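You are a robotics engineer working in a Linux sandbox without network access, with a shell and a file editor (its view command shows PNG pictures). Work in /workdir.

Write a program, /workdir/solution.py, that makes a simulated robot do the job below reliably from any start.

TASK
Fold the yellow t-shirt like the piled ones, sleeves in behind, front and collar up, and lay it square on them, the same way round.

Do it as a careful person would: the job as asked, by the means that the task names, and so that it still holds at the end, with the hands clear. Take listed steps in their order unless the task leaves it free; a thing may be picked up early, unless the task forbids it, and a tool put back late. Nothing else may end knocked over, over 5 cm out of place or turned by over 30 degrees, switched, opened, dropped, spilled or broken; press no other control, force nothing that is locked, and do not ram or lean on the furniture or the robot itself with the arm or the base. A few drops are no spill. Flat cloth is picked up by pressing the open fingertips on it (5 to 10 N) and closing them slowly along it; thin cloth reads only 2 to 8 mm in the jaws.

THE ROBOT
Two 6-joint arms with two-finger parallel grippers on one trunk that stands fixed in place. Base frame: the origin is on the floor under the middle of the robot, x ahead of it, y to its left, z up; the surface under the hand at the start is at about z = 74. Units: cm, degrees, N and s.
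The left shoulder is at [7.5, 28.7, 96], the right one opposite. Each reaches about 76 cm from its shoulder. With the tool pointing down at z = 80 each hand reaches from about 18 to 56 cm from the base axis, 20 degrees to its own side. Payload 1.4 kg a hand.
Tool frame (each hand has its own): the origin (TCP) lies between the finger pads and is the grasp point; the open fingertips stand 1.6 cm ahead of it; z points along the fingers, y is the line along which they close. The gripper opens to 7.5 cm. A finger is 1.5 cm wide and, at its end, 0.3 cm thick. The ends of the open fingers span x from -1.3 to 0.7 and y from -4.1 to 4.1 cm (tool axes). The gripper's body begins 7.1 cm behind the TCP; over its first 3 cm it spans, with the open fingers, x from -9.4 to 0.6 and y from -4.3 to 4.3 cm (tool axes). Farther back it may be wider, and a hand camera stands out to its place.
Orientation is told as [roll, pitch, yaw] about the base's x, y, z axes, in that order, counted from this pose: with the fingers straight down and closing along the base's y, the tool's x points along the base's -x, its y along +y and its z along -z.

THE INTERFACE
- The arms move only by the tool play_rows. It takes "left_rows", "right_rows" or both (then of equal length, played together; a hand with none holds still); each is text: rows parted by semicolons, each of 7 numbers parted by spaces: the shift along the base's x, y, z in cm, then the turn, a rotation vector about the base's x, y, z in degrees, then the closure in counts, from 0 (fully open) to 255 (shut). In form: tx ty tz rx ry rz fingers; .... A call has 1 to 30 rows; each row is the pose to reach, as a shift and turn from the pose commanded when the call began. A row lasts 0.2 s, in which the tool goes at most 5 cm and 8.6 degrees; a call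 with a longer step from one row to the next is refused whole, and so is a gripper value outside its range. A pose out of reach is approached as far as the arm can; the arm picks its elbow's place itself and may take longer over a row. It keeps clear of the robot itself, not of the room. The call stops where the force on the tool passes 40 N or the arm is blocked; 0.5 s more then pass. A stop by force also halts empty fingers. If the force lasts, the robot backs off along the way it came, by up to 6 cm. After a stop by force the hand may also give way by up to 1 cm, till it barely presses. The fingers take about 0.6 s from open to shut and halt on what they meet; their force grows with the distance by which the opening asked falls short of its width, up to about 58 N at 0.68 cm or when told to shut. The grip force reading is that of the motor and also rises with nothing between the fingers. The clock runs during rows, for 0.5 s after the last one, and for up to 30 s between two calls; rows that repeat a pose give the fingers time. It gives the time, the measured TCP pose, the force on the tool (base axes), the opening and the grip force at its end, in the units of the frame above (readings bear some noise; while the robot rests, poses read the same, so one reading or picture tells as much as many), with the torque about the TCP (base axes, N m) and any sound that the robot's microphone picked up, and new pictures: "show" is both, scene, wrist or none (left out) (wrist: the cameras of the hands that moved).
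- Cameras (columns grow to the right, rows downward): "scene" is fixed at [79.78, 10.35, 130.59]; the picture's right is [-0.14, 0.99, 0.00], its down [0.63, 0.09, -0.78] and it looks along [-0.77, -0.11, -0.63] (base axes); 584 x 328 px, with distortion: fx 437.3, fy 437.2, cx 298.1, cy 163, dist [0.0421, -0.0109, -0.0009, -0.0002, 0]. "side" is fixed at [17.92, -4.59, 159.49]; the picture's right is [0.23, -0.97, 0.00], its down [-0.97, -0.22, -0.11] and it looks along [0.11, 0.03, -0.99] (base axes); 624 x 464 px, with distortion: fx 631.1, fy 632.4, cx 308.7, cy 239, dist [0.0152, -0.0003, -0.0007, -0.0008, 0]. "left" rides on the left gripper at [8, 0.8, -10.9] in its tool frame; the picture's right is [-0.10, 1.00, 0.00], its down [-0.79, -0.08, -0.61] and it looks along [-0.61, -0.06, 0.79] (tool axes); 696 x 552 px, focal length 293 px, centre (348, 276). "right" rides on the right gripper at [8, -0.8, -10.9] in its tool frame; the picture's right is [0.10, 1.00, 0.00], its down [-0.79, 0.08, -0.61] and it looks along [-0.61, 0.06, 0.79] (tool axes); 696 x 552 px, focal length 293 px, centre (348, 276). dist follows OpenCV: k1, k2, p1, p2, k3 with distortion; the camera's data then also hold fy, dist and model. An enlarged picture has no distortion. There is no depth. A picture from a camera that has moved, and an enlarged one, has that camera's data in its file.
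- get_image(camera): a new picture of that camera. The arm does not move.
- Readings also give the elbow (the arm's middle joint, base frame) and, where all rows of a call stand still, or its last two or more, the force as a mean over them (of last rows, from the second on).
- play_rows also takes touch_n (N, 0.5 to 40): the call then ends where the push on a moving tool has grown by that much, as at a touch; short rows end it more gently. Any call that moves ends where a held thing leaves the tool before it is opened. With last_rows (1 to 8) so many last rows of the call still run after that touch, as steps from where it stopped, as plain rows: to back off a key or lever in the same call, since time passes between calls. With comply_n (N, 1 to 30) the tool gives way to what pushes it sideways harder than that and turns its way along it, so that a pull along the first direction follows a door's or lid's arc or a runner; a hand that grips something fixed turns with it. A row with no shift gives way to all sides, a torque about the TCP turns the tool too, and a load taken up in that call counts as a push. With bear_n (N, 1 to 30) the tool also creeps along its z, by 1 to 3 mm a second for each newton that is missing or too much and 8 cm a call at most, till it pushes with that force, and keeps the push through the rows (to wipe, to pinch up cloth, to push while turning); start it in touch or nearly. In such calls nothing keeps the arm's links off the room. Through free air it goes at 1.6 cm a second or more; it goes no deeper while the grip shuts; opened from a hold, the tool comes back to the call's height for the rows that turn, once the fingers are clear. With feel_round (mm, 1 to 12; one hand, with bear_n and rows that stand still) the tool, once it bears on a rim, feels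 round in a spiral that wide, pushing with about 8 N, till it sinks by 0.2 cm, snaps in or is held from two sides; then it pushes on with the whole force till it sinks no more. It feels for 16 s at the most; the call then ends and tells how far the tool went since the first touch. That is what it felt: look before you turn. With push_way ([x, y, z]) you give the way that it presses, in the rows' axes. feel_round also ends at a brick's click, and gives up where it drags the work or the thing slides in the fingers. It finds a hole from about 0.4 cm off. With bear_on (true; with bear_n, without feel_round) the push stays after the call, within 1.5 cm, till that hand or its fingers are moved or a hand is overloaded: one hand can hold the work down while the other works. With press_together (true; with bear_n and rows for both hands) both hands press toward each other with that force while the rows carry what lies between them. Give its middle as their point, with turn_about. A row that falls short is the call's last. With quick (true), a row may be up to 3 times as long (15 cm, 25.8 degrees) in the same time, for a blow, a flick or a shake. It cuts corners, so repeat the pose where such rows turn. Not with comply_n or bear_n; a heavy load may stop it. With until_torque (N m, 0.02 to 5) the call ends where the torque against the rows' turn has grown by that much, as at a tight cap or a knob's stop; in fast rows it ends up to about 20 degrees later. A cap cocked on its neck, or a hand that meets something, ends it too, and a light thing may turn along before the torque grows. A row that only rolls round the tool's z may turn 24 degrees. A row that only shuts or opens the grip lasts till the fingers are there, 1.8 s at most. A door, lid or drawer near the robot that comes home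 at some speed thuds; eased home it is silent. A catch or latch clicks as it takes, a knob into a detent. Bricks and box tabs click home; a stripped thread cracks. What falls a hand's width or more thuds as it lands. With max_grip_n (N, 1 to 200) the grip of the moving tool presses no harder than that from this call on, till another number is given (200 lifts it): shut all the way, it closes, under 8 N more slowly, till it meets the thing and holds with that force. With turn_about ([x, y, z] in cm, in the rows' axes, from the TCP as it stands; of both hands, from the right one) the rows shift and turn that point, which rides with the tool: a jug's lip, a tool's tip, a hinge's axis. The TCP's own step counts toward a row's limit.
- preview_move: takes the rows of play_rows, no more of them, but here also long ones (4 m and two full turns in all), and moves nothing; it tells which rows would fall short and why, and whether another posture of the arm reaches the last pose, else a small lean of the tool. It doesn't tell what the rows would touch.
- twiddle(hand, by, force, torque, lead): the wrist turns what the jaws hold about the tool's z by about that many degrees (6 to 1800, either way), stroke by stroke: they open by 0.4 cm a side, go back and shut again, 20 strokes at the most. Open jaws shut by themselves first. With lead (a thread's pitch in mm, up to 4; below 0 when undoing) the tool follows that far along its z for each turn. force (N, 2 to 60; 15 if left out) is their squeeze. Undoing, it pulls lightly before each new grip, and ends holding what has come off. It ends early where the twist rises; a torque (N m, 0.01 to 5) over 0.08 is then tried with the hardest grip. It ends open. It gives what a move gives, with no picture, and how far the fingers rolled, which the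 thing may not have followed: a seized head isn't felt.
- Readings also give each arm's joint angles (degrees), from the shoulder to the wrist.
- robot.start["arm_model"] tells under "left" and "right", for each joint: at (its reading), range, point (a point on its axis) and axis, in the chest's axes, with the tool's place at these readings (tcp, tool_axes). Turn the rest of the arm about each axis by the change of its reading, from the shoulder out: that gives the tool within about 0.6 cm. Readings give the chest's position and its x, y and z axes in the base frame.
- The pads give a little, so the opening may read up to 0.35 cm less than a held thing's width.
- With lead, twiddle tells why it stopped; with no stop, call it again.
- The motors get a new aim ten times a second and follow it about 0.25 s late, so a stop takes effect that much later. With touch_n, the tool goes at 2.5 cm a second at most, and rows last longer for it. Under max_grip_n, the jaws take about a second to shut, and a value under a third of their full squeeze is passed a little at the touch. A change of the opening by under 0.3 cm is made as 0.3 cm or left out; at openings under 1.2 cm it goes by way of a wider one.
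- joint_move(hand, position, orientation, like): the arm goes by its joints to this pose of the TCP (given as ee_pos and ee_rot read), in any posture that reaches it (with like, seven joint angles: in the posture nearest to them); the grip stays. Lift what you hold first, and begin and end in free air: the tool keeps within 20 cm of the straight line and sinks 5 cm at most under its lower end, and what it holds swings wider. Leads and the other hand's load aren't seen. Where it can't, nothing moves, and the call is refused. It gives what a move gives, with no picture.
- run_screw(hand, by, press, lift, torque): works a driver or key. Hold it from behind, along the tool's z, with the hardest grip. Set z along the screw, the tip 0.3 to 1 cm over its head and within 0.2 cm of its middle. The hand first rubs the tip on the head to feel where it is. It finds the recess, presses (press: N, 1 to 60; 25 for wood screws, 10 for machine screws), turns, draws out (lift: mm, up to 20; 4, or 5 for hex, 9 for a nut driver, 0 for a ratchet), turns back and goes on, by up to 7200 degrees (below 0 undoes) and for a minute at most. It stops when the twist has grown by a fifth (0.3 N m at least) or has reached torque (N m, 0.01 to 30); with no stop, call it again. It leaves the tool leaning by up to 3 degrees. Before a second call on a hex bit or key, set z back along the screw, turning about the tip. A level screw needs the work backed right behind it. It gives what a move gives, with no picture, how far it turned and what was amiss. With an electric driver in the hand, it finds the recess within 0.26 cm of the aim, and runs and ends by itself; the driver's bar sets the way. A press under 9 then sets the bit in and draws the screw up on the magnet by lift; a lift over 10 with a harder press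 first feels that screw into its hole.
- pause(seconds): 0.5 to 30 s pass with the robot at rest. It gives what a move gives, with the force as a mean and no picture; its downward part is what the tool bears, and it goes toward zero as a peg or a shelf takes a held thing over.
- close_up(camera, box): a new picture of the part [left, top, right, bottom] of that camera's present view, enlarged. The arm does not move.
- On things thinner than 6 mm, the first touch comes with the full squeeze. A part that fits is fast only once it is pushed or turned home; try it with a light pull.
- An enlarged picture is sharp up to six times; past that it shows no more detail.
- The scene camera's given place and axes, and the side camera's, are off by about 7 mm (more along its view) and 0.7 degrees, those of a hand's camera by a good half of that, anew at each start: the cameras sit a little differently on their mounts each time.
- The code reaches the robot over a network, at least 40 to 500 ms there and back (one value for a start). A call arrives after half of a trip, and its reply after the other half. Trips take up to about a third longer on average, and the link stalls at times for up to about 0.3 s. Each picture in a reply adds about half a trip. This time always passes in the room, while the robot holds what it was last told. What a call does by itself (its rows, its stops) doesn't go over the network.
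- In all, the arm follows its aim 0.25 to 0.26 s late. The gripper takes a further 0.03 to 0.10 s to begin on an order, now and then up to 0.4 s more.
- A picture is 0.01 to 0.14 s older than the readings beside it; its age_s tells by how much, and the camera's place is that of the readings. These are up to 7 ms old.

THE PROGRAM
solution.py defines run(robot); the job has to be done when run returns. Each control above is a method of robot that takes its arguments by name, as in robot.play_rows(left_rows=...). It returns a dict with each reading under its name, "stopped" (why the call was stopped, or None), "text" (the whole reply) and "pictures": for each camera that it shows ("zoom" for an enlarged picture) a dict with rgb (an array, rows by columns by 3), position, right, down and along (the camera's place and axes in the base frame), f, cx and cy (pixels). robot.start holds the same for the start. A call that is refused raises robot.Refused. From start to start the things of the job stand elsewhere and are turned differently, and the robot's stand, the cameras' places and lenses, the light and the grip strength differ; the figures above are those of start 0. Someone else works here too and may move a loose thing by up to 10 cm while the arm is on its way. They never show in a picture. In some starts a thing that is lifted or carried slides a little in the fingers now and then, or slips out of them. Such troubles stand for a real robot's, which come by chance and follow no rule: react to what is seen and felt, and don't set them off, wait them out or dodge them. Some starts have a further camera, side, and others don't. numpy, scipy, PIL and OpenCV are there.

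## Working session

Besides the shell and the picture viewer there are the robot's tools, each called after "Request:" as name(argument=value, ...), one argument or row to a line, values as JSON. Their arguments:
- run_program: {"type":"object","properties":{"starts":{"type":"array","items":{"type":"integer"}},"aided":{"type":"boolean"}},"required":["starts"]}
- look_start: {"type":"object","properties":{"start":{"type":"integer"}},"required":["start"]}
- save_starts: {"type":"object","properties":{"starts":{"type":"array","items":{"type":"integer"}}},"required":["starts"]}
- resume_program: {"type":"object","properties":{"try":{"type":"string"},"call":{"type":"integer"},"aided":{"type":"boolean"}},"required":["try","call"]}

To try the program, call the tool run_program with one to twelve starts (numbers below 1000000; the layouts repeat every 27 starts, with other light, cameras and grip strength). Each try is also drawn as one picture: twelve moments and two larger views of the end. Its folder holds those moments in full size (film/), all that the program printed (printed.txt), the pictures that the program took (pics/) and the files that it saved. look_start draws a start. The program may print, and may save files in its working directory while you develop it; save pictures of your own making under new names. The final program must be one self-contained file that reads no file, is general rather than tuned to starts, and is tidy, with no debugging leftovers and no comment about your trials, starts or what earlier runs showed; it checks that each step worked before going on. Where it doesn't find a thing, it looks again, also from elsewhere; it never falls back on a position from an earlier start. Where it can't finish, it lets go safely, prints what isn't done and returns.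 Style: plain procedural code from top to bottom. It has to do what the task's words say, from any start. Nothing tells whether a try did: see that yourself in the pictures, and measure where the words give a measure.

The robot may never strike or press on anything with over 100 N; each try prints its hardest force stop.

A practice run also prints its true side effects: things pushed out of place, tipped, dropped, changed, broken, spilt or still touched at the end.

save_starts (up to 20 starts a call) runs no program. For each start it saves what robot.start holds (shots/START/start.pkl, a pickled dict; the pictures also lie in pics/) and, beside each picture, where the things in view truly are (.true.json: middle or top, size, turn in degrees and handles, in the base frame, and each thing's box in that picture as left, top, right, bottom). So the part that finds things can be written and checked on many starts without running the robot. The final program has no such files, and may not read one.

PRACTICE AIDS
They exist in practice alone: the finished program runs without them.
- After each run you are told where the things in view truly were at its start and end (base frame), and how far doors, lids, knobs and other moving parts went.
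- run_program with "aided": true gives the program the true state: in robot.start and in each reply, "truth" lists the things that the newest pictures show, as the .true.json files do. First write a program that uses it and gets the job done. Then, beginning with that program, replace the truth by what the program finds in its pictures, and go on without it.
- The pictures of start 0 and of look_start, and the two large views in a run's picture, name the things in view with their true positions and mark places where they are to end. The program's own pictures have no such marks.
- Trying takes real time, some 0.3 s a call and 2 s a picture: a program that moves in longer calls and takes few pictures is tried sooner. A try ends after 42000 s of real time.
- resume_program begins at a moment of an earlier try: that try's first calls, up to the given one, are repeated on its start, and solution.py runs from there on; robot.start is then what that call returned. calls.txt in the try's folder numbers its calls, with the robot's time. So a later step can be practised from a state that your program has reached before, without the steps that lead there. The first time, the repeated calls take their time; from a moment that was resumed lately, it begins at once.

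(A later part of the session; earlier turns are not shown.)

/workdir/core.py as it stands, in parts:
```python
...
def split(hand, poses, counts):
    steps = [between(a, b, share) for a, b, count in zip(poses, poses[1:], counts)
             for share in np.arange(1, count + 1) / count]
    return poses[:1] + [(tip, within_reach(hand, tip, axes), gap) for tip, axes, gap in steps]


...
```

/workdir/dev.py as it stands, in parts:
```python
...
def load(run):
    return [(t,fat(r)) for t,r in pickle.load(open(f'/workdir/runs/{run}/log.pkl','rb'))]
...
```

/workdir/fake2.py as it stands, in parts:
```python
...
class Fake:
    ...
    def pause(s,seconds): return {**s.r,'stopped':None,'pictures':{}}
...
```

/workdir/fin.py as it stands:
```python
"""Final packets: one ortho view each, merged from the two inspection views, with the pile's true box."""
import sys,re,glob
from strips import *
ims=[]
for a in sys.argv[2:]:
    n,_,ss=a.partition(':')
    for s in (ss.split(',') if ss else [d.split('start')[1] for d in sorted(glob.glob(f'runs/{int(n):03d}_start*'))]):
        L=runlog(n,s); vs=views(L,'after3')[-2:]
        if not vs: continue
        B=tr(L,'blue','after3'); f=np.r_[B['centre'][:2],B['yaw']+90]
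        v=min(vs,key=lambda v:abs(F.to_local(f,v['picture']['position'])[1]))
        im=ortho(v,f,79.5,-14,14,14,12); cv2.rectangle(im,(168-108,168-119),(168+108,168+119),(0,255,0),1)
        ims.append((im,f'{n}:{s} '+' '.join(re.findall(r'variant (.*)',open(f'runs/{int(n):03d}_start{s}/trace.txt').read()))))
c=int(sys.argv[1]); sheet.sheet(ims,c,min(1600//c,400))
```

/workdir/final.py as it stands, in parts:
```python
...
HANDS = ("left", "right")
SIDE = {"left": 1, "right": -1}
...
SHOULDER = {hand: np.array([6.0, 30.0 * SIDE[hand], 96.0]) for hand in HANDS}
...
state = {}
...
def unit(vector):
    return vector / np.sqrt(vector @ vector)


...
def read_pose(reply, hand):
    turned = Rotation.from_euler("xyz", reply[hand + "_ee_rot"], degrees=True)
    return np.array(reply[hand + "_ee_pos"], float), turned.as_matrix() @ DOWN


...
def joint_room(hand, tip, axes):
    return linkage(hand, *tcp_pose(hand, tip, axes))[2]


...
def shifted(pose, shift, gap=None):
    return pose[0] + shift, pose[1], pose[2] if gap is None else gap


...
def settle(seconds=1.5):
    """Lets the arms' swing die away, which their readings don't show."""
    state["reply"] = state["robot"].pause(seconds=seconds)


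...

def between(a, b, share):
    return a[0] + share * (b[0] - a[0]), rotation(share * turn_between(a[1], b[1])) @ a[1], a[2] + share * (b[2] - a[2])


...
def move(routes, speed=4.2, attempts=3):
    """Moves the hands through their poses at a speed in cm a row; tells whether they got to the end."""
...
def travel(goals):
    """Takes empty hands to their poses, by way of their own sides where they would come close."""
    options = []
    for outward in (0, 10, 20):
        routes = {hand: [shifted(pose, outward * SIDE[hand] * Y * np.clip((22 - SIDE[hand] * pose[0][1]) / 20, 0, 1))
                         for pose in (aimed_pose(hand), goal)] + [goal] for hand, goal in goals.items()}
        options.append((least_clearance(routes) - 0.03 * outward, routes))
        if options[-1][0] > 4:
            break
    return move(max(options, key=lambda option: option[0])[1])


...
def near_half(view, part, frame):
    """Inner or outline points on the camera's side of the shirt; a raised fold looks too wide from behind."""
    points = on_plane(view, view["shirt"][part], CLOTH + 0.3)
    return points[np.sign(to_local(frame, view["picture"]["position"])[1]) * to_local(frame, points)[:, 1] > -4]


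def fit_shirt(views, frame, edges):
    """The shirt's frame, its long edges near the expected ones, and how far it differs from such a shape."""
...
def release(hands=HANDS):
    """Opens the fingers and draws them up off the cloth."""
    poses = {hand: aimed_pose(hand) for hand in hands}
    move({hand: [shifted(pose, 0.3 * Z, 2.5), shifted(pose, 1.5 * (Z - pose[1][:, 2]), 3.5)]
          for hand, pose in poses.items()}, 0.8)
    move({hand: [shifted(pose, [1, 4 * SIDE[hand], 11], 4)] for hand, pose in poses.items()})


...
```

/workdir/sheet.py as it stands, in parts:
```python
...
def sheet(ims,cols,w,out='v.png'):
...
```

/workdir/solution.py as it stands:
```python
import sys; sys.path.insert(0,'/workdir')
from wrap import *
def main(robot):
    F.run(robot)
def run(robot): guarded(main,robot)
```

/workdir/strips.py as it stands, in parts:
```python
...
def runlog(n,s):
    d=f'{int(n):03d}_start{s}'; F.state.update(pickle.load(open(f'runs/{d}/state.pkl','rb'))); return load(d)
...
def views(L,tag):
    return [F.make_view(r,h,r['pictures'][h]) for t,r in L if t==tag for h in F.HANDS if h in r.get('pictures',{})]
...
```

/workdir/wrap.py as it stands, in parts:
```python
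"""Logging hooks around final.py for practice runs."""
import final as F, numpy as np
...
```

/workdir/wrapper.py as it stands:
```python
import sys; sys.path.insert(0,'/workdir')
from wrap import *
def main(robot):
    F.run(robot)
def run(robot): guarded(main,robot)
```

```bash
cd /workdir; python3 - <<'E'
import pickle
L=pickle.load(open('runs/031_start1090/log.pkl','rb'))
for i in (47,48,49,50,51,52,53):
    t,r=L[i]
    print(i,t,r.get('left_joint angles'),r.get('left_elbow'),r.get('left_ee_pos'),r.get('left_force'),r.get('left_moment'))
print(L[49][1]['text'])
print(L[48][1]['text'])
print(L[0][1]['arm_model']['left'])
E
grep -B3 -A2 STOP runs/018_start10/trace.txt runs/021_start10/trace.txt runs/018_start12/trace.txt runs/018_start8/trace.txt| cut -c1-250; tail -5 runs/029_start1009/printed.txt
```

```text
47 after1 [35.5, 37.2, 0.0, 59.5, 74.9, 91.3, -41.3] [20.61, 19.6, 117.0] [43.1, 7.53, 95.99] [4.7, -3.8, 1.3] [-0.01, 0.04, 0.05]
48 hover2 [30.9, 67.7, 0.0, 31.2, 52.7, 101.0, 26.2] [28.71, 16.38, 105.99] [57.74, 0.51, 85.12] [-5.4, 3.5, -0.7] [-0.04, 0.01, -0.08]
49 hover2 [31.0, 69.7, 0.0, 34.5, 55.6, 101.1, 27.1] [28.91, 16.19, 105.11] [55.18, 1.9, 80.98] [5.7, -3.6, -0.9] [-0.01, 0.1, 0.0]
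50 hover2 [31.0, 69.7, 0.0, 34.5, 55.6, 101.1, 27.1] [28.91, 16.19, 105.11] [55.18, 1.9, 80.98] [5.7, -3.6, -0.9] [-0.01, 0.1, 0.0]
51 pinch2 [30.9, 74.6, 0.0, 34.7, 52.1, 100.3, 26.7] [29.59, 15.89, 102.99] [55.05, 1.86, 76.51] [-2.6, 1.3, 28.7] [-0.28, 0.53, -0.11]
52 pinch2 [30.8, 74.0, 0.0, 33.8, 52.6, 100.2, 26.5] [29.5, 16.02, 103.31] [55.41, 1.69, 77.44] [4.6, -3.6, 5.4] [-0.02, 0.12, -0.04]
53 pinch2 [30.8, 74.0, 0.0, 33.8, 52.6, 100.2, 26.5] [29.5, 16.02, 103.31] [55.41, 1.69, 77.45] [5.1, -3.5, 5.1] [-0.01, 0.14, -0.03]
time: 82.9
left_ee_pos: [55.18, 1.9, 80.98]
left_ee_rot: [0.2, -22.9, -2.0]
left_force: [5.7, -3.6, -0.9]
left_mean force: [-10.59, 6.46, -1.36]
left_moment: [-0.01, 0.1, 0.0]
left_finger_gap: 3.96
left_grasp_force: 0.1
left_joint angles: [31.0, 69.7, 0.0, 34.5, 55.6, 101.1, 27.1]
left_elbow: [28.91, 16.19, 105.11]
right_ee_pos: [28.93, -17.02, 88.3]
right_ee_rot: [-0.2, 9.0, 2.5]
right_force: [0.3, 0.5, -0.5]
right_mean force: [3.53, 0.99, -0.52]
right_moment: [-0.01, 0.01, 0.0]
right_finger_gap: 3.96
right_grasp_force: 0.1
right_joint angles: [24.1, 18.7, 0.0, 107.5, 62.2, 86.9, 21.4]
right_elbow: [15.6, -25.71, 120.99]
chest position: [-0.0, 0.01, 95.99]
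chest axes: [[1.0, 0.0, 0.0], [0.0, 1.0, 0.0], [0.0, 0.0, 1.0]]
stops so far: 1, the hardest at 40 N
stopped (left hand): the force on the tool passed its limit at 40 N (the readings are from after the stop); the commanded pose is now the measured one
time: 80.7
left_ee_pos: [57.74, 0.51, 85.12]
left_ee_rot: [-3.9, -30.1, -0.8]
left_force: [-5.4, 3.5, -0.7]
left_moment: [-0.04, 0.01, -0.08]
left_finger_gap: 3.96
left_grasp_force: 0.1
left_joint angles: [30.9, 67.7, 0.0, 31.2, 52.7, 101.0, 26.2]
left_elbow: [28.71, 16.38, 105.99]
right_ee_pos: [28.93, -17.09, 88.34]
right_ee_rot: [-0.2, 9.2, 3.3]
right_force: [3.1, 1.8, -0.3]
right_moment: [-0.03, -0.02, 0.01]
right_finger_gap: 3.96
right_grasp_force: 0.1
right_joint angles: [24.1, 18.8, 0.0, 107.3, 62.5, 86.9, 20.6]
right_elbow: [15.6, -25.71, 120.99]
left joints allow a turn about the tool's z of: [20.0, -90.0]
right joints allow a turn about the tool's z of: [100.0, -150.0]
chest position: [-0.0, 0.01, 95.99]
chest axes: [[1.0, 0.0, 0.0], [0.0, 1.0, 0.0], [0.0, 0.0, 1.0]]
{'at': [20.92, 20.4, 0.0, 86.58, 72.56, 89.58, 20.29], 'range': [[-148.0, 173.0], [-88.0, 118.0], [0.0, 0.0], [2.0, 175.0], [-88.0, 88.0], [2.0, 178.0], [-118.0, 118.0]], 'point': [[6.0, 30.0, -4.09], [7.87, 29.28, 0.0], [7.87, 29.28, 0.0], [16.46, 26.0, 24.74], [39.99, 17.0, 23.33], [43.73, 15.57, 15.96], [40.06, 16.95, 12.4]], 'axis': [[0.0, 0.0, -1.0], [0.3571, 0.9341, 0.0], [0.0, 0.0, 0.0], [0.3571, 0.9341, 0.0], [0.3571, 0.9341, 0.0], [0.934, -0.3571, 0.008], [-0.0049, 0.0097, 0.9999]], 'slides': [False, False, False, False, False, False, False], 'tcp': [35.72, 16.87, -0.72], 'tool_axes': [[-0.9999, 0.011, -0.005], [0.0111, 0.9999, -0.0096], [0.0049, -0.0097, -0.9999]]}
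runs/018_start10/trace.txt-#40 [hover2] pause n=0 t=69.3 real=803
runs/018_start10/trace.txt-    l tip=[65.48  4.6  79.67] rot=[ -1.2 -45.    2. ] F=[-6.46, 3.75, -2.0] gap=4.05 g=0.1
runs/018_start10/trace.txt-    r tip=[ 37.08 -18.06  85.88] rot=[ 0.2 -1.2  6.9] F=[4.12, 0.96, -0.35] gap=4.08 g=0.0
runs/018_start10/trace.txt:#42 [pinch2] play_rows n=5 t=71.0 real=808 STOP=stopped in row 2 (left hand): the force on the tool passed its limit at 40 N (the readings are from after the stop); the commanded pose is now the mea
runs/018_start10/trace.txt-    l tip=[65.47  4.59 79.41] rot=[ -1.2 -44.8   1.9] F=[6.1, -2.8, -2.0] gap=4.05 g=0.1
runs/018_start10/trace.txt-#43 [pinch2] pause n=0 t=72.2 real=811
--
runs/018_start10/trace.txt-    r tip=[ 37.06 -18.06  85.86] rot=[ 0.2 -1.1  6.9] F=[0.57, 0.07, -0.25] gap=4.08 g=0.0
runs/018_start10/trace.txt-#44 [open2] play_rows n=6 t=74.0 real=815
runs/018_start10/trace.txt-    l tip=[64.31  4.78 81.91] rot=[ -0.6 -44.1   1.3] F=[8.7, -4.0, -1.0] gap=3.46 g=0.1
runs/018_start10/trace.txt:#45 [open2] play_rows n=5 t=75.9 real=819 STOP=stopped in row 5 (left hand): the force on the tool passed its limit at 40 N (the readings are from after the stop); the commanded pose is now the mea
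runs/018_start10/trace.txt-    l tip=[65.64  9.06 88.3 ] rot=[ -0.1 -45.    1.5] F=[-3.2, 1.5, -3.2] gap=4.05 g=0.0
runs/018_start10/trace.txt-#46 [open2] pause n=0 t=77.0 real=821
--
runs/021_start10/trace.txt-#50 [hover2] play_rows n=13 t=84.3 real=1490
runs/021_start10/trace.txt-    l tip=[57.25  1.87 81.19] rot=[ -3.4 -29.3  -1.5] F=[-6.5, 4.1, -0.6] gap=4.1 g=0.1
runs/021_start10/trace.txt-    r tip=[ 27.95 -18.37  87.01] rot=[-0.3  9.6  3.2] F=[2.8, 0.7, -0.8] gap=4.1 g=0.0
runs/021_start10/trace.txt:#51 [hover2] pause n=0 t=86.2 real=1495 STOP=stopped (left hand): the force on the tool passed its limit at 40 N (the readings are from after the stop); the commanded pose is now the measured one
runs/021_start10/trace.txt-    l tip=[55.97  2.73 79.62] rot=[ -1.5 -26.   -1.9] F=[-9.86, 5.9, -0.79] gap=4.1 g=0.1
runs/021_start10/trace.txt-    r tip=[ 28.04 -18.26  86.95] rot=[-0.1  9.5  2.6] F=[2.84, 0.71, -0.08] gap=4.1 g=0.0
--
runs/018_start12/trace.txt-    r tip=[ 32.9  -22.73  84.22] rot=[-29.3  -1.9  13.1] F=[-2.7, -2.1, -0.1] gap=1.61 g=0.1
runs/018_start12/trace.txt-#104 [slide1] play_rows n=6 t=203.1 real=3264
runs/018_start12/trace.txt-    r tip=[ 33.63 -24.31  74.33] rot=[-29.4  -2.1  11.7] F=[-0.9, 1.4, 4.1] gap=0.42 g=0.1
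runs/018_start12/trace.txt:#105 [slide1] play_rows n=12 t=205.3 real=3290 STOP=stopped in row 8 (right hand): the force on the tool passed its limit at 44 N (the readings are from after the stop); the commanded pose is now the me
runs/018_start12/trace.txt-    r tip=[ 33.63 -24.47  74.16] rot=[-18.5   1.   10.2] F=[2.2, 4.4, 11.2] gap=0.44 g=0.1
runs/018_start12/trace.txt-#106 [slide1] pause n=0 t=206.5 real=3296
--
runs/018_start8/trace.txt-    r tip=[ 24.9  -24.83  84.09] rot=[-21.1  -1.1  13.6] F=[-1.5, -3.0, -0.6] gap=1.6 g=0.0
runs/018_start8/trace.txt-#104 [slide1] play_rows n=6 t=204.6 real=3096
runs/018_start8/trace.txt-    r tip=[ 25.94 -26.8   74.43] rot=[-22.1   4.7   7.3] F=[-1.3, -0.4, 7.5] gap=0.59 g=0.1
runs/018_start8/trace.txt:#105 [slide1] play_rows n=14 t=207.3 real=3203 STOP=stopped in row 10 (right hand): the force on the tool passed its limit at 42 N (the readings are from after the stop); the commanded pose is now the m
runs/018_start8/trace.txt-    r tip=[ 26.2  -27.61  74.21] rot=[-6.3  5.   9.8] F=[-1.6, -0.4, 5.9] gap=0.59 g=0.1
runs/018_start8/trace.txt-#106 [slide1] pause n=0 t=208.5 real=3244
The folded t-shirt measures 19.5 by 19.5 cm; its edges are up to 1.7 cm off the pile's.
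```

```bash
cd /workdir; cat > elb.py <<'E'
import pickle,glob,sys,re
for f in sorted(glob.glob('runs/0[123]*/log.pkl')):
    run=f.split('/')[1]
    if int(run[:3])<int(sys.argv[1]): continue
    L=pickle.load(open(f,'rb'))
    out=[]
    seen={}
    for i,(t,r) in enumerate(L):
        for h in ('left','right'):
            j=r.get(h+'_joint angles')
            if j and j[3]<36:
                k=(t,h[0]); seen[k]=min(seen.get(k,99),j[3])
        if r.get('stopped') and 'force' in r['stopped']: out.append('STOP@'+t)
    if seen or out: print(run,int(run.split('start')[1])%27,' '.join(f'{a}:{b}{v:.0f}' for (a,b),v in seen.items()),*out)
E
python3 elb.py 21
```

```text
021_start10 10 hover1:r29 pinch1:r36 hover2:l33 pinch2:l36 STOP@hover2
021_start12 12 hover1:r30 pinch1:r36 hover2:l30 pinch2:l35
021_start13 13 hover1:r29 hover2:l32
021_start15 15 hover1:r32 open2:r33
021_start16 16 open1:l32 hover2:l32
021_start19 19 open1:l31 hover2:l29 pinch2:l35 way2_1:l36
021_start2 2 hover1:r30 hover2:l31 pinch2:l35 way2_1:l36 way3_3:l36
021_start20 20 pinch1:l36 way1_2:l36 open1:l28 hover2:l28 pinch2:l35 way2_1:l35 over3:l36
021_start25 25 hover1:r28 hover2:l32
021_start3 3 hover1:r30 hover2:l32
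021_start7 7 hover1:r32 hover2:l30
021_start8 8 hover1:r29 hover2:l32
022_start1 1 hover1:r29 pinch1:r35 hover2:l30
022_start12 12 hover1:r29 hover2:l33 slide-1:r35
022_start15 15 open2:r32
022_start16 16 open1:l33 hover2:l31 pinch2:l36
022_start19 19 open1:l32 hover2:l29 pinch2:l34
022_start2 2 hover1:r32 hover2:l29 pinch2:l35 way3_3:l35
022_start22 22 hover2:l34 pinch2:l35
022_start25 25 hover1:r29 hover2:l32 pinch2:l34
022_start3 3 hover1:r31 hover2:l33
022_start5 5 open1:l32
022_start7 7 hover1:r31 hover2:l31 pinch2:l36
022_start8 8 hover1:r28 hover2:l32 pinch2:l36
027_start1 1 hover1:r29 pinch1:r36 hover2:l31
027_start12 12 hover1:r28 hover2:l33 slide-1:r35
027_start15 15 open2:r32
027_start16 16 open1:l33 hover2:l31
027_start19 19 open1:l34 hover2:l30 pinch2:l35 way3_3:l32
027_start2 2 hover1:r30 hover2:l31 pinch2:l36
027_start22 22 hover2:l34
027_start25 25 hover1:r30 hover2:l32 pinch2:l35
027_start3 3 hover1:r32 hover2:l32
027_start5 5 open1:l33 hover2:l35
027_start7 7 hover1:r31 hover2:l32
027_start8 8 hover1:r31 hover2:l31 pinch2:l36
028_start0 0 hover1:r29 hover2:l29 pinch2:l34 way3_3:l34
028_start13 13 hover1:r30 pinch1:r36 hover2:l31 pinch2:l35
028_start16 16 open1:l32 hover2:l32
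028_start18 18 hover1:r31 pinch1:r36 hover2:l29 pinch2:l36
028_start19 19 pinch1:l36 way1_2:l36 open1:l31 hover2:l28 pinch2:l34
028_start2 2 hover1:r30 pinch1:r35 hover2:l30 way3_3:l35
028_start20 20 open1:l30 hover2:l29 pinch2:l35 way2_1:l35 way3_2:l35 over3:l36
028_start24 24 hover2:l35
028_start26 26 hover1:r34 hover2:l30 pinch2:l35
028_start3 3 hover1:r30 hover2:l30
028_start8 8 hover1:r29 hover2:l30 pinch2:l35
028_start9 9 hover1:r30 hover2:l32
030_start1003 4 way1_2:l35 hover2:l32 pinch2:l35
030_start1005 6 hover1:r29 hover2:l32 pinch2:l35
030_start1007 8 hover1:r31 hover2:l32 pinch2:l34 way2_1:l35
030_start1009 10 hover1:r28 hover2:l34
030_start1010 11 hover1:r32 hover2:l32 pinch2:l34
030_start1012 13 hover1:r28 hover2:l30
030_start1013 14 hover1:r29 hover2:l32
030_start1016 17 hover1:r30 hover2:l30 pinch2:l35
030_start1018 19 open1:l34 hover2:l32
030_start1019 20 open1:l34 hover2:l31
030_start1020 21 pinch1:l35 hover2:l35 pinch2:l34
030_start1022 23 hover2:l34
031_start1020 21 pinch1:l35 way1_2:l35 hover2:l34 pinch2:l36
031_start1084 4 hover2:l33 pinch2:l36
031_start1086 6 hover1:r30 hover2:l31
031_start1088 8 hover1:r32 hover2:l34
031_start1090 10 hover1:r31 hover2:l31 pinch2:l34 STOP@hover2 STOP@pinch2
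031_start1091 11 hover1:r33 hover2:l30 pinch2:l34
031_start1093 13 hover1:r31 pinch1:r35 hover2:l31
031_start1095 15 open2:r30 slide-1:r35
031_start1096 16 open1:l34 hover2:l31 pinch2:l36
031_start1099 19 open1:l34 hover2:l32
031_start1100 20 open1:l31 hover2:l32 pinch2:l35 way2_1:l34
031_start1104 24 hover1:r32 hover2:l31 pinch2:l35 way3_3:l36 laid:l36
```

```bash
cd /workdir; ls runs/031_start1090/film runs/031_start1090/pics | head -60; python3 - <<'E'
import pickle
for run,idx in (('021_start10',(49,50,51,52)),('030_start1009',range(47,52)),('031_start1091',range(46,52)),('028_start0',range(46,52))):
    L=pickle.load(open(f'runs/{run}/log.pkl','rb'))
    for i,(t,r) in enumerate(L):
        if t=='hover2': print(run,i,t,r.get('left_joint angles'),r.get('left_ee_pos'),r.get('left_ee_rot'),r.get('left_force'),r.get('left_mean force'),r.get('left_moment'))
E
```

```text
runs/031_start1090/film:
00_0s.png
01_23s.png
02_42s.png
03_53s.png
04_71s.png
05_90s.png
06_108s.png
07_133s.png
08_158s.png
09_179s.png
10_212s.png
11_241s.png

runs/031_start1090/pics:
000_left.json
000_left.png
000_right.json
000_right.png
000_scene.json
000_scene.png
000_side.json
000_side.png
002_left.json
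002_left.png
003_right.json
003_right.png
007_left.json
007_left.png
008_right.json
008_right.png
011_left.json
011_left.png
012_right.json
012_right.png
016_left.json
016_left.png
017_right.json
017_right.png
028_left.json
028_left.png
029_right.json
029_right.png
033_right.json
033_right.png
058_left.json
058_left.png
059_right.json
059_right.png
063_left.json
063_left.png
087_left.json
087_left.png
088_right.json
088_right.png
092_right.json
092_right.png
095_right.json
095_right.png
104_right.json
021_start10 50 hover2 [31.0, 67.3, 0.0, 32.8, 52.4, 100.9, 25.9] [57.33, 0.57, 84.66] [-3.4, -29.3, -1.5] [-6.5, 4.1, -0.6] None [-0.04, -0.04, -0.07]
021_start10 51 hover2 [30.9, 67.9, 0.0, 34.4, 53.9, 100.9, 26.4] [56.21, 1.34, 82.91] [-1.5, -26.0, -1.9] [5.9, -3.6, 0.2] [-9.86, 5.9, -0.79] [-0.01, 0.04, 0.01]
021_start10 52 hover2 [30.9, 67.9, 0.0, 34.4, 53.9, 100.9, 26.4] [56.21, 1.34, 82.91] [-1.5, -26.0, -1.9] [5.9, -3.6, 0.2] [-9.86, 5.9, -0.79] [-0.01, 0.04, 0.01]
030_start1009 48 hover2 [30.7, 66.5, 0.0, 33.6, 52.9, 100.6, 26.4] [57.17, 1.01, 84.86] [-3.6, -28.7, -0.7] [-6.4, 3.7, 0.8] None [-0.06, -0.01, -0.04]
030_start1009 49 hover2 [30.7, 67.0, 0.0, 33.6, 53.4, 100.8, 27.0] [56.94, 1.18, 84.28] [-3.1, -27.8, -0.4] [-22.3, 14.5, -5.3] [-15.33, 9.68, -2.69] [-0.05, -0.04, -0.04]
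030_start1009 50 hover2 [30.7, 67.0, 0.0, 33.6, 53.4, 100.8, 27.0] [56.94, 1.18, 84.28] [-3.1, -27.8, -0.4] [-22.3, 14.5, -5.3] [-15.33, 9.68, -2.69] [-0.05, -0.04, -0.04]
031_start1091 38 hover2 [29.8, 69.5, 0.0, 30.7, 64.5, 98.9, 30.2] [53.56, 3.17, 82.44] [-0.2, -17.6, 1.6] [-6.6, 4.3, 0.2] None [-0.04, 0.05, -0.08]
031_start1091 39 hover2 [29.8, 69.7, 0.0, 30.4, 64.6, 98.9, 30.5] [53.65, 3.11, 82.49] [-0.4, -17.7, 1.9] [-5.9, 3.2, 0.3] [-6.8, 3.61, 0.22] [-0.01, 0.01, -0.02]
031_start1091 40 hover2 [29.8, 69.7, 0.0, 30.4, 64.6, 98.9, 30.5] [53.65, 3.11, 82.49] [-0.4, -17.7, 1.9] [-5.9, 3.2, 0.3] [-6.8, 3.61, 0.22] [-0.01, 0.01, -0.02]
028_start0 38 hover2 [26.8, 70.2, 0.0, 28.7, 68.7, 96.5, 27.1] [53.57, 5.82, 82.64] [0.0, -14.0, 0.9] [-6.5, 3.4, 0.0] None [-0.02, 0.03, -0.01]
028_start0 39 hover2 [26.8, 70.1, 0.0, 29.2, 68.6, 96.6, 27.6] [53.43, 5.86, 82.46] [0.2, -13.7, 1.5] [2.5, -2.3, 0.2] [2.38, -1.33, 0.45] [-0.02, -0.01, -0.05]
028_start0 40 hover2 [26.8, 70.1, 0.0, 29.2, 68.6, 96.6, 27.6] [53.43, 5.86, 82.46] [0.2, -13.7, 1.5] [2.5, -2.3, 0.2] [2.38, -1.33, 0.45] [-0.02, -0.01, -0.05]
```

View /workdir/runs/031_start1090/film.png

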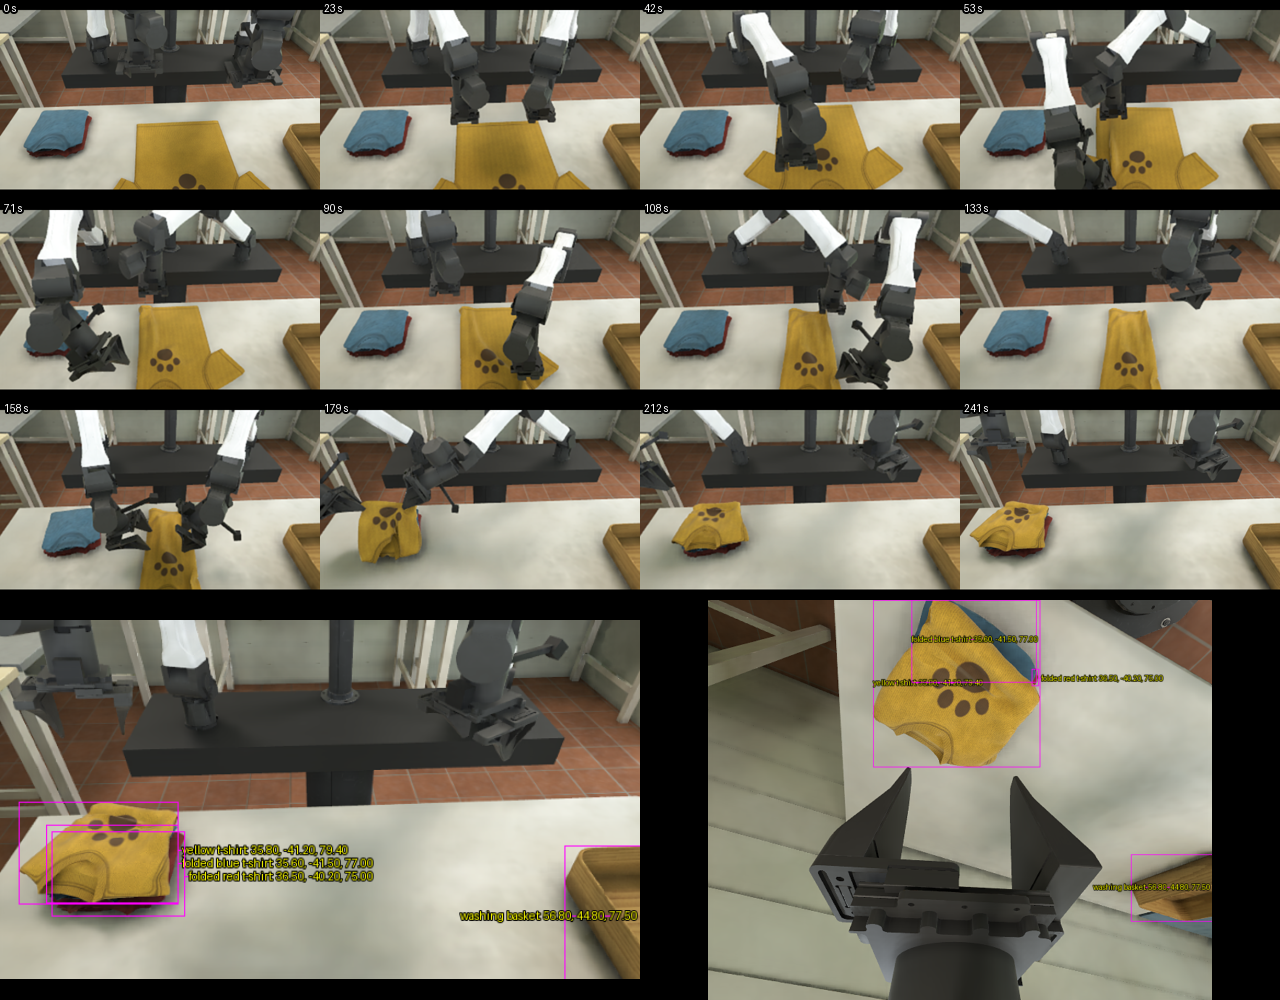

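```bash
cd /workdir; cp final.py final_v10.py; python3 - <<'E'
s=open('final.py').read()
s=s.replace('''    state["reply"] = state["robot"].pause(seconds=seconds)
''','''    state["reply"] = reply = state["robot"].pause(seconds=seconds)
    if reply["stopped"]:
        state["aim"] = {hand: read_pose(reply, hand) for hand in HANDS}
''')
s=s.replace('''def between(a, b, share):''','''def at_ease(hand, pose):
    """A pose in free air, drawn in toward the shoulder if the arm would be so straight that it reads false forces."""
    lack = max(14 - joint_room(hand, *pose[:2])[3], 0) / 6
    return shifted(pose, lack * unit((SHOULDER[hand] - pose[0]) * [1, 1, 0]))


def between(a, b, share):''')
s=s.replace('''    options = []
    for outward in (0, 10, 20):''','''    goals, options = {hand: at_ease(hand, goal) for hand, goal in goals.items()}, []
    for outward in (0, 10, 20):''')
s=s.replace('''    move({hand: [shifted(pose, [1, 4 * SIDE[hand], 11], 4)] for hand, pose in poses.items()})''','''    move({hand: [at_ease(hand, shifted(pose, [1, 4 * SIDE[hand], 11], 4))] for hand, pose in poses.items()})''')
open('final.py','w').write(s)
E
diff final_v10.py final.py; python3 fin.py 4 31
```

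```text
294c294,296
<     state["reply"] = state["robot"].pause(seconds=seconds)
---
>     state["reply"] = reply = state["robot"].pause(seconds=seconds)
>     if reply["stopped"]:
>         state["aim"] = {hand: read_pose(reply, hand) for hand in HANDS}
306a309,314
> def at_ease(hand, pose):
>     """A pose in free air, drawn in toward the shoulder if the arm would be so straight that it reads false forces."""
>     lack = max(14 - joint_room(hand, *pose[:2])[3], 0) / 6
>     return shifted(pose, lack * unit((SHOULDER[hand] - pose[0]) * [1, 1, 0]))
> 
> 
367c375
<     options = []
---
>     goals, options = {hand: at_ease(hand, goal) for hand, goal in goals.items()}, []
774c782
<     move({hand: [shifted(pose, [1, 4 * SIDE[hand], 11], 4)] for hand, pose in poses.items()})
---
>     move({hand: [at_ease(hand, shifted(pose, [1, 4 * SIDE[hand], 11], 4))] for hand, pose in poses.items()})
```

View /workdir/v.png

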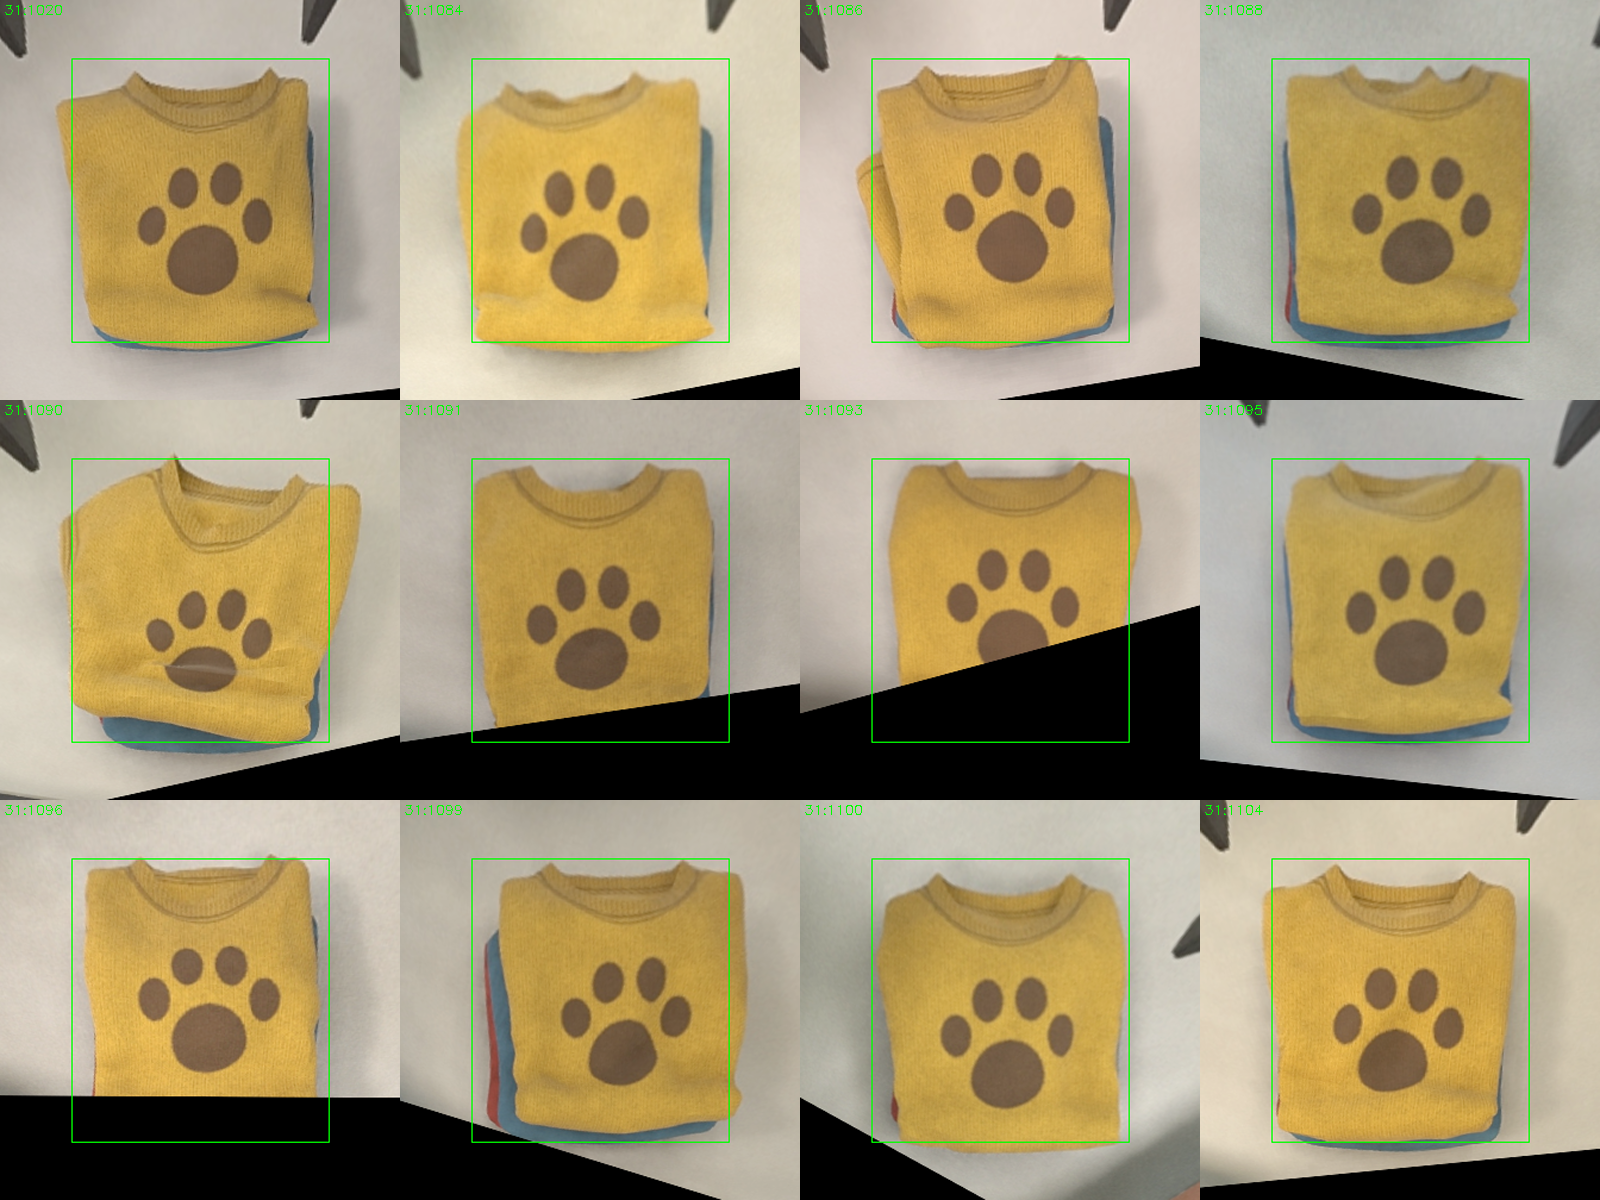

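```bash
cd /workdir; cat fk.sh; cmp wrapper.py solution.py; time ./fk.sh $(seq 0 26) 2>&1 | tail -40
```

```text
#!/bin/bash
# dry run on two cores
sed 's#/tmp/fk#/tmp/fk2#g' fake.py > fake2.py
A=(); B=(); i=0; for n in "$@"; do if ((i++%2)); then B+=($n); else A+=($n); fi; done
python3 fake.py ${A[@]} > /tmp/a.txt 2>&1 & python3 fake2.py ${B[@]} > /tmp/b.txt 2>&1; wait
cp /tmp/fk2/trace?*.txt /tmp/fk/ 2>/dev/null; rm -f /tmp/fk2/trace?*.txt; cat /tmp/a.txt /tmp/b.txt | cut -c1-220
0 room 6 time 97 {}
2 room 6 time 111 {}
4 room 6 time 125 {}
6 room 6 time 124 {}
8 room 6 time 154 {}
10 room 6 time 138 {'draw:room': 0.1}
12 room 6 time 127 {}
14 room 6 time 127 {}
16 room 6 time 125 {}
18 room 6 time 97 {}
20 room 5 time 112 {}
22 room 6 time 96 {}
24 room 6 time 125 {}
26 room 5 time 128 {}
1 room 6 time 97 {}
3 room 6 time 125 {}
5 room 5 time 113 {}
7 room 6 time 126 {}
9 room 6 time 124 {}
11 room 6 time 127 {}
13 room 6 time 111 {}
15 room 5 time 127 {}
17 room 6 time 125 {}
19 room 6 time 126 {}
21 room 6 time 131 {}
23 room 6 time 96 {}
25 room 5 time 129 {}
real	1m36.989s
user	3m1.063s
sys	0m1.018s
```

```bash
cd /workdir; grep -h "located\|held\|laidmiss\|^Y\|pilefit\|slid " runs/031_start1086/trace.txt | cut -c1-250; cat hg.py | head -40
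```

```text
held right 0.31 33.3
held left 0.31 54.3
located [17.72 -4.9   0.03] [-6.35, 30.0] 0.24 other 1.6
held left 0.34 32.8
held right 0.28 53.6
located [17.29 -5.08  4.  ] [-5.51, 8.29] 0.91 other 5.9
pilefit [ 40.13 -38.41   1.81] 0.26
pilefit [ 39.44 -39.08   1.91] 0.2
pilefit [ 38.92 -33.75  14.18] 0.22
slid [-0.52  5.33 12.27] true [ 39.1 -33.9  77.   13. ] [ 39.6 -33.2  75.    9. ]
held left 0.68 41.5
held right 0.62 41.7
pilefit [ 39.52 -34.11  11.98] 0.2
laidmiss 0.74 False
Y {'centre': [38.1, -33.6, 79.5], 'corners': [[27.8, -30.5, 80.3], [32.1, -42.6, 79.2], [50.6, -37.8, 78.8], [45.6, -23.5, 78.6]], 'top_z': 81.6, 'own_corners': [[42.6, -26.7, 78.5], [44.7, -32.6, 78.7], [42.3, -32.0, 79.3], [44.7, -38.3, 80.1]], 'li
import sys,glob
from strips import *
np.set_printoptions(precision=1,suppress=True,linewidth=220)
BOX=np.array([(x,y,z) for x in(-9.4,-6,-3,.6) for y in(-4.3,0,4.3) for z in(-7.1,-10.1)])
for a in sys.argv[1:]:
    n,s=a.split(':'); L=runlog(n,s); T=open(f'runs/{int(n):03d}_start{s}/trace.txt').read()
    l=re.findall(r'located \[(.*?)\] \[(.*?)\]',T)[-1]; fr=np.array(l[0].split(),float); e=[float(x) for x in l[1].split(',')]
    g=F.half_grips(fr,{-1:-e[0],1:e[1]})['pinch']; P=F.posed(g,0); C=[F.balls(h,*P[h][:2]) for h in F.HANDS]
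    tip,A,_=P['right']; pts=tip-A@F.TIP+BOX@A.T; q=np.c_[abs(F.to_local(F.state['pile'],pts))-[9.9,9],pts[:,2]-78]; c=(np.linalg.norm(np.maximum(q,0),axis=1)+np.minimum(q.max(1),0))
    R=[r for t,r in L if t=='pinch3']; act=[[F.Rotation.from_matrix(F.tip_pose(h,*F.read_pose(r,h))[1]@F.DOWN).as_euler('ZXY',degrees=True)[2] for h in F.HANDS] for r in(R[0],R[-1])]
    z=[[F.tip_pose(h,*F.read_pose(r,h))[0][2] for h in F.HANDS] for r in(R[-1],)]
    print(a,F.state['pile'],g['right'][0],g['left'][1],g['right'][1],f'arm {F.arm_clearance(*C).min():.1f} room {F.room_clearance(C[0]).min():.1f} box {c.min():.1f}',np.ravel(act),np.ravel(z))
```

```bash
cd /workdir; for d in runs/031_* runs/030_start1005 ; do echo $d $(grep -h "located" $d/trace.txt | cut -c9-90 | tr '\n' '|'); done; grep -h "^Y" runs/031_start1086/trace.txt runs/031_start1104/trace.txt; cat wid.py; cat l12.py | head -30
```

```text
runs/031_start1020 [ 23.62 -11.24 11.35] [-6.95, 30.0] 0.71 other 7.5|[23.67 -9.61 11.08] [-7.1, 7.81] 0.65 other 1.6|
runs/031_start1084 [27.47 -5.82 11.13] [-7.98, 30.0] 0.38 other 6.5|[28.02 -3.88 9.86] [-7.71, 7.62] 0.65 other 5.9|
runs/031_start1086 [17.72 -4.9 0.03] [-6.35, 30.0] 0.24 other 1.6|[17.29 -5.08 4. ] [-5.51, 8.29] 0.91 other 5.9|
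runs/031_start1088 [20.39 -6.34 -4.18] [-7.4, 30.0] 0.25 other 0.5|[20.71 -5.05 -4.68] [-6.37, 8.27] 0.64 other 4.1|
runs/031_start1090 [22.83 -0.77 -0.35] [-30.0, 30.0] 0.22|[23.27 -6.81 0.03] [-7.93, 30.0] 0.34 other 6.6|[25.56 -4.48 -3.78] [-6.84, 8.28] 0.94 other 5.8|
runs/031_start1091 [ 22.05 -10.7 8.62] [-6.88, 30.0] 0.38 other 7.7|[21.96 -9.05 7.64] [-6.35, 7.89] 0.54 other 6.6|
runs/031_start1093 [20.2 -3.42 -0.42] [-7.31, 30.0] 0.33 other 5.6|[20.22 -2.86 0.96] [-6.66, 8.49] 0.66 other 5.8|
runs/031_start1095 [ 20.7 -12.44 3.03] [-6.63, 30.0] 0.36 other 1.0|[ 20.48 -10.94 3.82] [-6.77, 7.98] 0.83 other 4.7|
runs/031_start1096 [19.75 -3.14 1.49] [-7.66, 30.0] 0.24 other 7.0|[19.34 -1.12 0.87] [-6.91, 7.59] 0.45 other 3.5|
runs/031_start1099 [24.62 -7.17 13.26] [-8.1, 30.0] 0.52 other 6.4|[24.64 -6. 14.45] [-7.13, 7.32] 1.06 other 7.0|
runs/031_start1100 [23.18 -0.31 6.34] [-7.75, 30.0] 0.3 other 2.5|[23.81 0.77 6.8 ] [-7.24, 7.86] 0.67 other 2.8|
runs/031_start1104 [23.85 -7.61 10.67] [-7.07, 30.0] 0.42 other 1.3|[23.96 -6.37 9.85] [-6.55, 8.07] 0.64 other 6.1|
runs/030_start1005 [17.36 -4.16 -0.4 ] [-7.2, 30.0] 0.34 other 0.6|[16.76 -2.03 -2.24] [-6.35, 7.93] 0.5 other 6.3|
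Y {'centre': [38.1, -33.6, 79.5], 'corners': [[27.8, -30.5, 80.3], [32.1, -42.6, 79.2], [50.6, -37.8, 78.8], [45.6, -23.5, 78.6]], 'top_z': 81.6, 'own_corners': [[42.6, -26.7, 78.5], [44.7, -32.6, 78.7], [42.3, -32.0, 79.3], [44.7, -38.3, 80.1]], 'lies_open': 0.27, 'neck': [48.7, -31.6, 78.2]}
Y {'centre': [34.6, -40.4, 79.7], 'corners': [[25.0, -35.0, 80.1], [28.6, -48.7, 80.3], [46.0, -46.0, 78.9], [40.8, -29.2, 78.6]], 'top_z': 82.1, 'own_corners': [[40.4, -38.6, 78.8], [41.5, -41.4, 78.5], [36.8, -39.2, 79.1], [41.7, -41.0, 79.9]], 'lies_open': 0.27, 'neck': [44.5, -38.6, 78.2]}
import sys,re,glob
from strips import *
np.set_printoptions(precision=1,suppress=True,linewidth=220,formatter={'float':lambda x:f'{x:5.1f}'})
def prof(vs,f,z,us):
    out=[]
    E=[(F.to_local(f,F.on_plane(v,v['shirt'][1],z)),F.to_local(f,v['picture']['position'])[1]) for v in vs]
    for sg in(1,-1):
        row=[]
        for u in us:
            c=[(-sg*cam,np.percentile(sg*e[m,1],70)) for e,cam in E for m in [(abs(e[:,0]-u)<1.3)&(sg*e[:,1]>3)] if m.sum()>3]
            row.append(min(c)[1] if c else np.nan)
        out.append(row)
    return np.array(out)
def ang(r,h): return F.Rotation.from_matrix(F.tip_pose(h,*F.read_pose(r,h))[1]@F.DOWN).as_euler('ZXY',degrees=True)
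for a in sys.argv[1:]:
    n,_,ss=a.partition(':')
    for s in (ss.split(',') if ss else [d.split('start')[1] for d in sorted(glob.glob(f'runs/{int(n):03d}_start*'))]):
        L=runlog(n,s); T=open(f'runs/{int(n):03d}_start{s}/trace.txt').read(); B=tr(L,'blue','after3')
        if not B: continue
        f2=np.array(re.findall(r'located \[(.*?)\]',T)[-1].split(),float); f=np.r_[B['centre'][:2],B['yaw']+90]
        a=prof(views(L,'after2')[-2:],f2,74.6,(2.5,19,33.5)); b=prof(views(L,'after3')[-2:],f,79.3,(-6.5,-3,1,5.5))
        P=[r for t,r in L if t=='pinch3'][-1]; g=[F.to_local(f2,F.tip_pose(h,*F.read_pose(P,h))[0])[1] for h in F.HANDS]
        print(f'{n}:{s:>3}',*re.findall(r'variant (.*)',T),'strip',a.sum(0),'margin',np.array([a[0,1]-g[0],a[1,1]+g[1]]),'final L',b[0],'R',b[1],'W',b.sum(0),'th',P['left_finger_gap'],P['right_finger_gap'])
import sys,glob
from strips import *
ims=[]
for s in sys.argv[2].split(','):
    L=runlog(sys.argv[1],s); B=tr(L,'blue','hang1'); f=np.r_[B['centre'][:2],B['yaw']+90]
    for t in sys.argv[3].split(','):
        t,h=t.split(':'); v=[v for v in views(L,t) if v['hand'][0]==h][-1]
        if len(sys.argv)>4: im=v['picture']['rgb'][...,::-1].copy()
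        else: im=ortho(v,f,79.5,-14,14,14,10); cv2.rectangle(im,(140-90,140-100),(140+90,140+100),(0,255,0),1)
        ims.append((im,f'{s} {t} {h}'))
c=len(sys.argv[3].split(',')); c*=2 if c<4 else 1; sheet.sheet(ims,c,1600//c)
```

```bash
cd /workdir; cat strips.py; cat > oth.py <<'E'
import sys,re
from strips import *
import matplotlib
E
python3 -c "import matplotlib" ; python3 - <<'E'
from strips import *
import re
ims=[]
for s in (1088,1095,1086,1093):
    L=runlog(31,s); T=open(f'runs/031_start{s}/trace.txt').read()
    f=np.array(re.findall(r'located \[(.*?)\]',T)[0].split(),float)
    vs=views(L,'after1')[-2:]
    for e in ({-1:8.1,1:30},{-1:30,1:30}):
        r=F.fit_shirt(vs,f,e); print(s,r,[len(v['shirt'][1]) for v in vs],[len(F.near_half(v,1,r[0])) for v in vs])
    for v in vs:
        im=v['picture']['rgb'][...,::-1].copy()
        for p in v['shirt'][1].round().astype(int): cv2.circle(im,tuple(p),1,(0,0,255),-1)
        ims.append((im,str(s)))
sheet.sheet(ims,4,400)
E
```

```text
"""Mosaic of the two side views, fingers masked out."""
import sys,re,pickle,cv2,numpy as np,sheet
import final as F
from dev import load
def runlog(n,s):
    d=f'{int(n):03d}_start{s}'; F.state.update(pickle.load(open(f'runs/{d}/state.pkl','rb'))); return load(d)
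def tr(L,name,tag=None):
    for t,r in L[::-1]:
        if tag and t!=tag: continue
        for x in r.get('truth') or []:
            if name in x['name']: return x
def ortho(v,frame,z,u0,u1,w,k=10):
    U,V=np.meshgrid(np.arange(u1,u0,-1/k),np.arange(w,-w,-1/k),indexing='ij')
    P=np.r_[frame[:2],z]+np.stack([U,V,0*U],-1)@F.rotation(frame[2]*F.Z).T
    c,A=F.camera(v,F.state['errors'][v['hand']]); l=(P-c)@A; p=v['picture']
    uv=(l[...,:2]/np.maximum(l[...,2:],.1)*p['f']+[p['cx'],p['cy']]).astype(np.float32)
    im=cv2.remap(p['rgb'][:,:,::-1].copy(),uv[...,0],uv[...,1],1)
    return (255*(im/255.)**.8).astype(np.uint8)
def views(L,tag):
    return [F.make_view(r,h,r['pictures'][h]) for t,r in L if t==tag for h in F.HANDS if h in r.get('pictures',{})]
def merge(ims):
    s=[cv2.GaussianBlur(cv2.cvtColor(i,cv2.COLOR_BGR2HSV)[...,1:].astype(np.float32)@np.float32([1,1]),(0,0),1) for i in ims]
    return np.where((s[0]>s[1]-45)[...,None],ims[0],ims[1])
if __name__=='__main__':
    ims=[]; tag=sys.argv[1]; cols=int(sys.argv[2])
    for a in sys.argv[3:]:
        n,runs=a.split(':')
        for s in runs.split(','):
            L=runlog(n,s); vs=views(L,tag)[-2:]
            if not vs: continue
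            if tag in('after1','after2'):
                inner,edge=F.points_of(vs,'shirt',74.5); c=(edge[:,:2].min(0)+edge[:,:2].max(0))/2
                y=[x for x in L[0][1]['truth'] if 'yellow' in x['name']] if L[0][1].get('truth') else None
                h=float(re.findall(r'frame \[\s*\S+\s+\S+\s+(\S+?)\s*\]',open(f'runs/{int(n):03d}_start{s}/trace.txt').read())[0])
                ims.append((merge([ortho(v,np.r_[c,h],74.7,-24,24,13 if tag=='after2' else 19) for v in vs]),f'{n}:{s}'))
            else:
                B=tr(L,'blue',tag); 
                f=np.r_[B['centre'][:2],B['yaw']+90] if B else np.array(re.findall(r'pilefit \[(.*?)\]',open(f'runs/{int(n):03d}_start{s}/trace.txt').read())[-1].split(),float)
                for v in vs:
                    im=ortho(v,f,79.5,-15,15,15,12); cv2.rectangle(im,(180-108,180-119),(180+108,180+119),(0,255,0),1); ims.append((im,f'{n}:{s} {tag}'))
    sheet.sheet(ims,cols,1900//cols)
1088 (array([20.4 , -6.34, -4.19]), {-1: np.float64(7.404448797917595), 1: 30}, np.float64(0.252321894373419)) [877, 325] [681, 121]
1088 (array([20.45, -6.38, -3.89]), {-1: 30, 1: 30}, np.float64(0.543317373585184)) [877, 325] [681, 121]
1095 (array([ 20.72, -12.45,   3.02]), {-1: np.float64(6.595157495331323), 1: 30}, np.float64(0.36583229774987114)) [965, 428] [760, 200]
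1095 (array([ 20.84, -12.46,   3.59]), {-1: 30, 1: 30}, np.float64(1.1464021402700921)) [965, 428] [760, 199]
1086 (array([17.74, -4.92,  0.09]), {-1: np.float64(6.340750199681281), 1: 30}, np.float64(0.2433939448657705)) [720, 312] [540, 146]
1086 (array([17.44, -4.37, -0.95]), {-1: 30, 1: 30}, np.float64(2.0275317364549723)) [720, 312] [540, 146]
1093 (array([20.2 , -3.42, -0.41]), {-1: np.float64(7.309561767911259), 1: 30}, np.float64(0.3246019838195235)) [599, 434] [431, 259]
1093 (array([18.97,  1.5 , -8.01]), {-1: 30, 1: 30}, np.float64(5.3370535125137435)) [599, 434] [431, 259]Traceback (most recent call last):
  File "<string>", line 1, in <module>
    import matplotlib
ModuleNotFoundError: No module named 'matplotlib'
```

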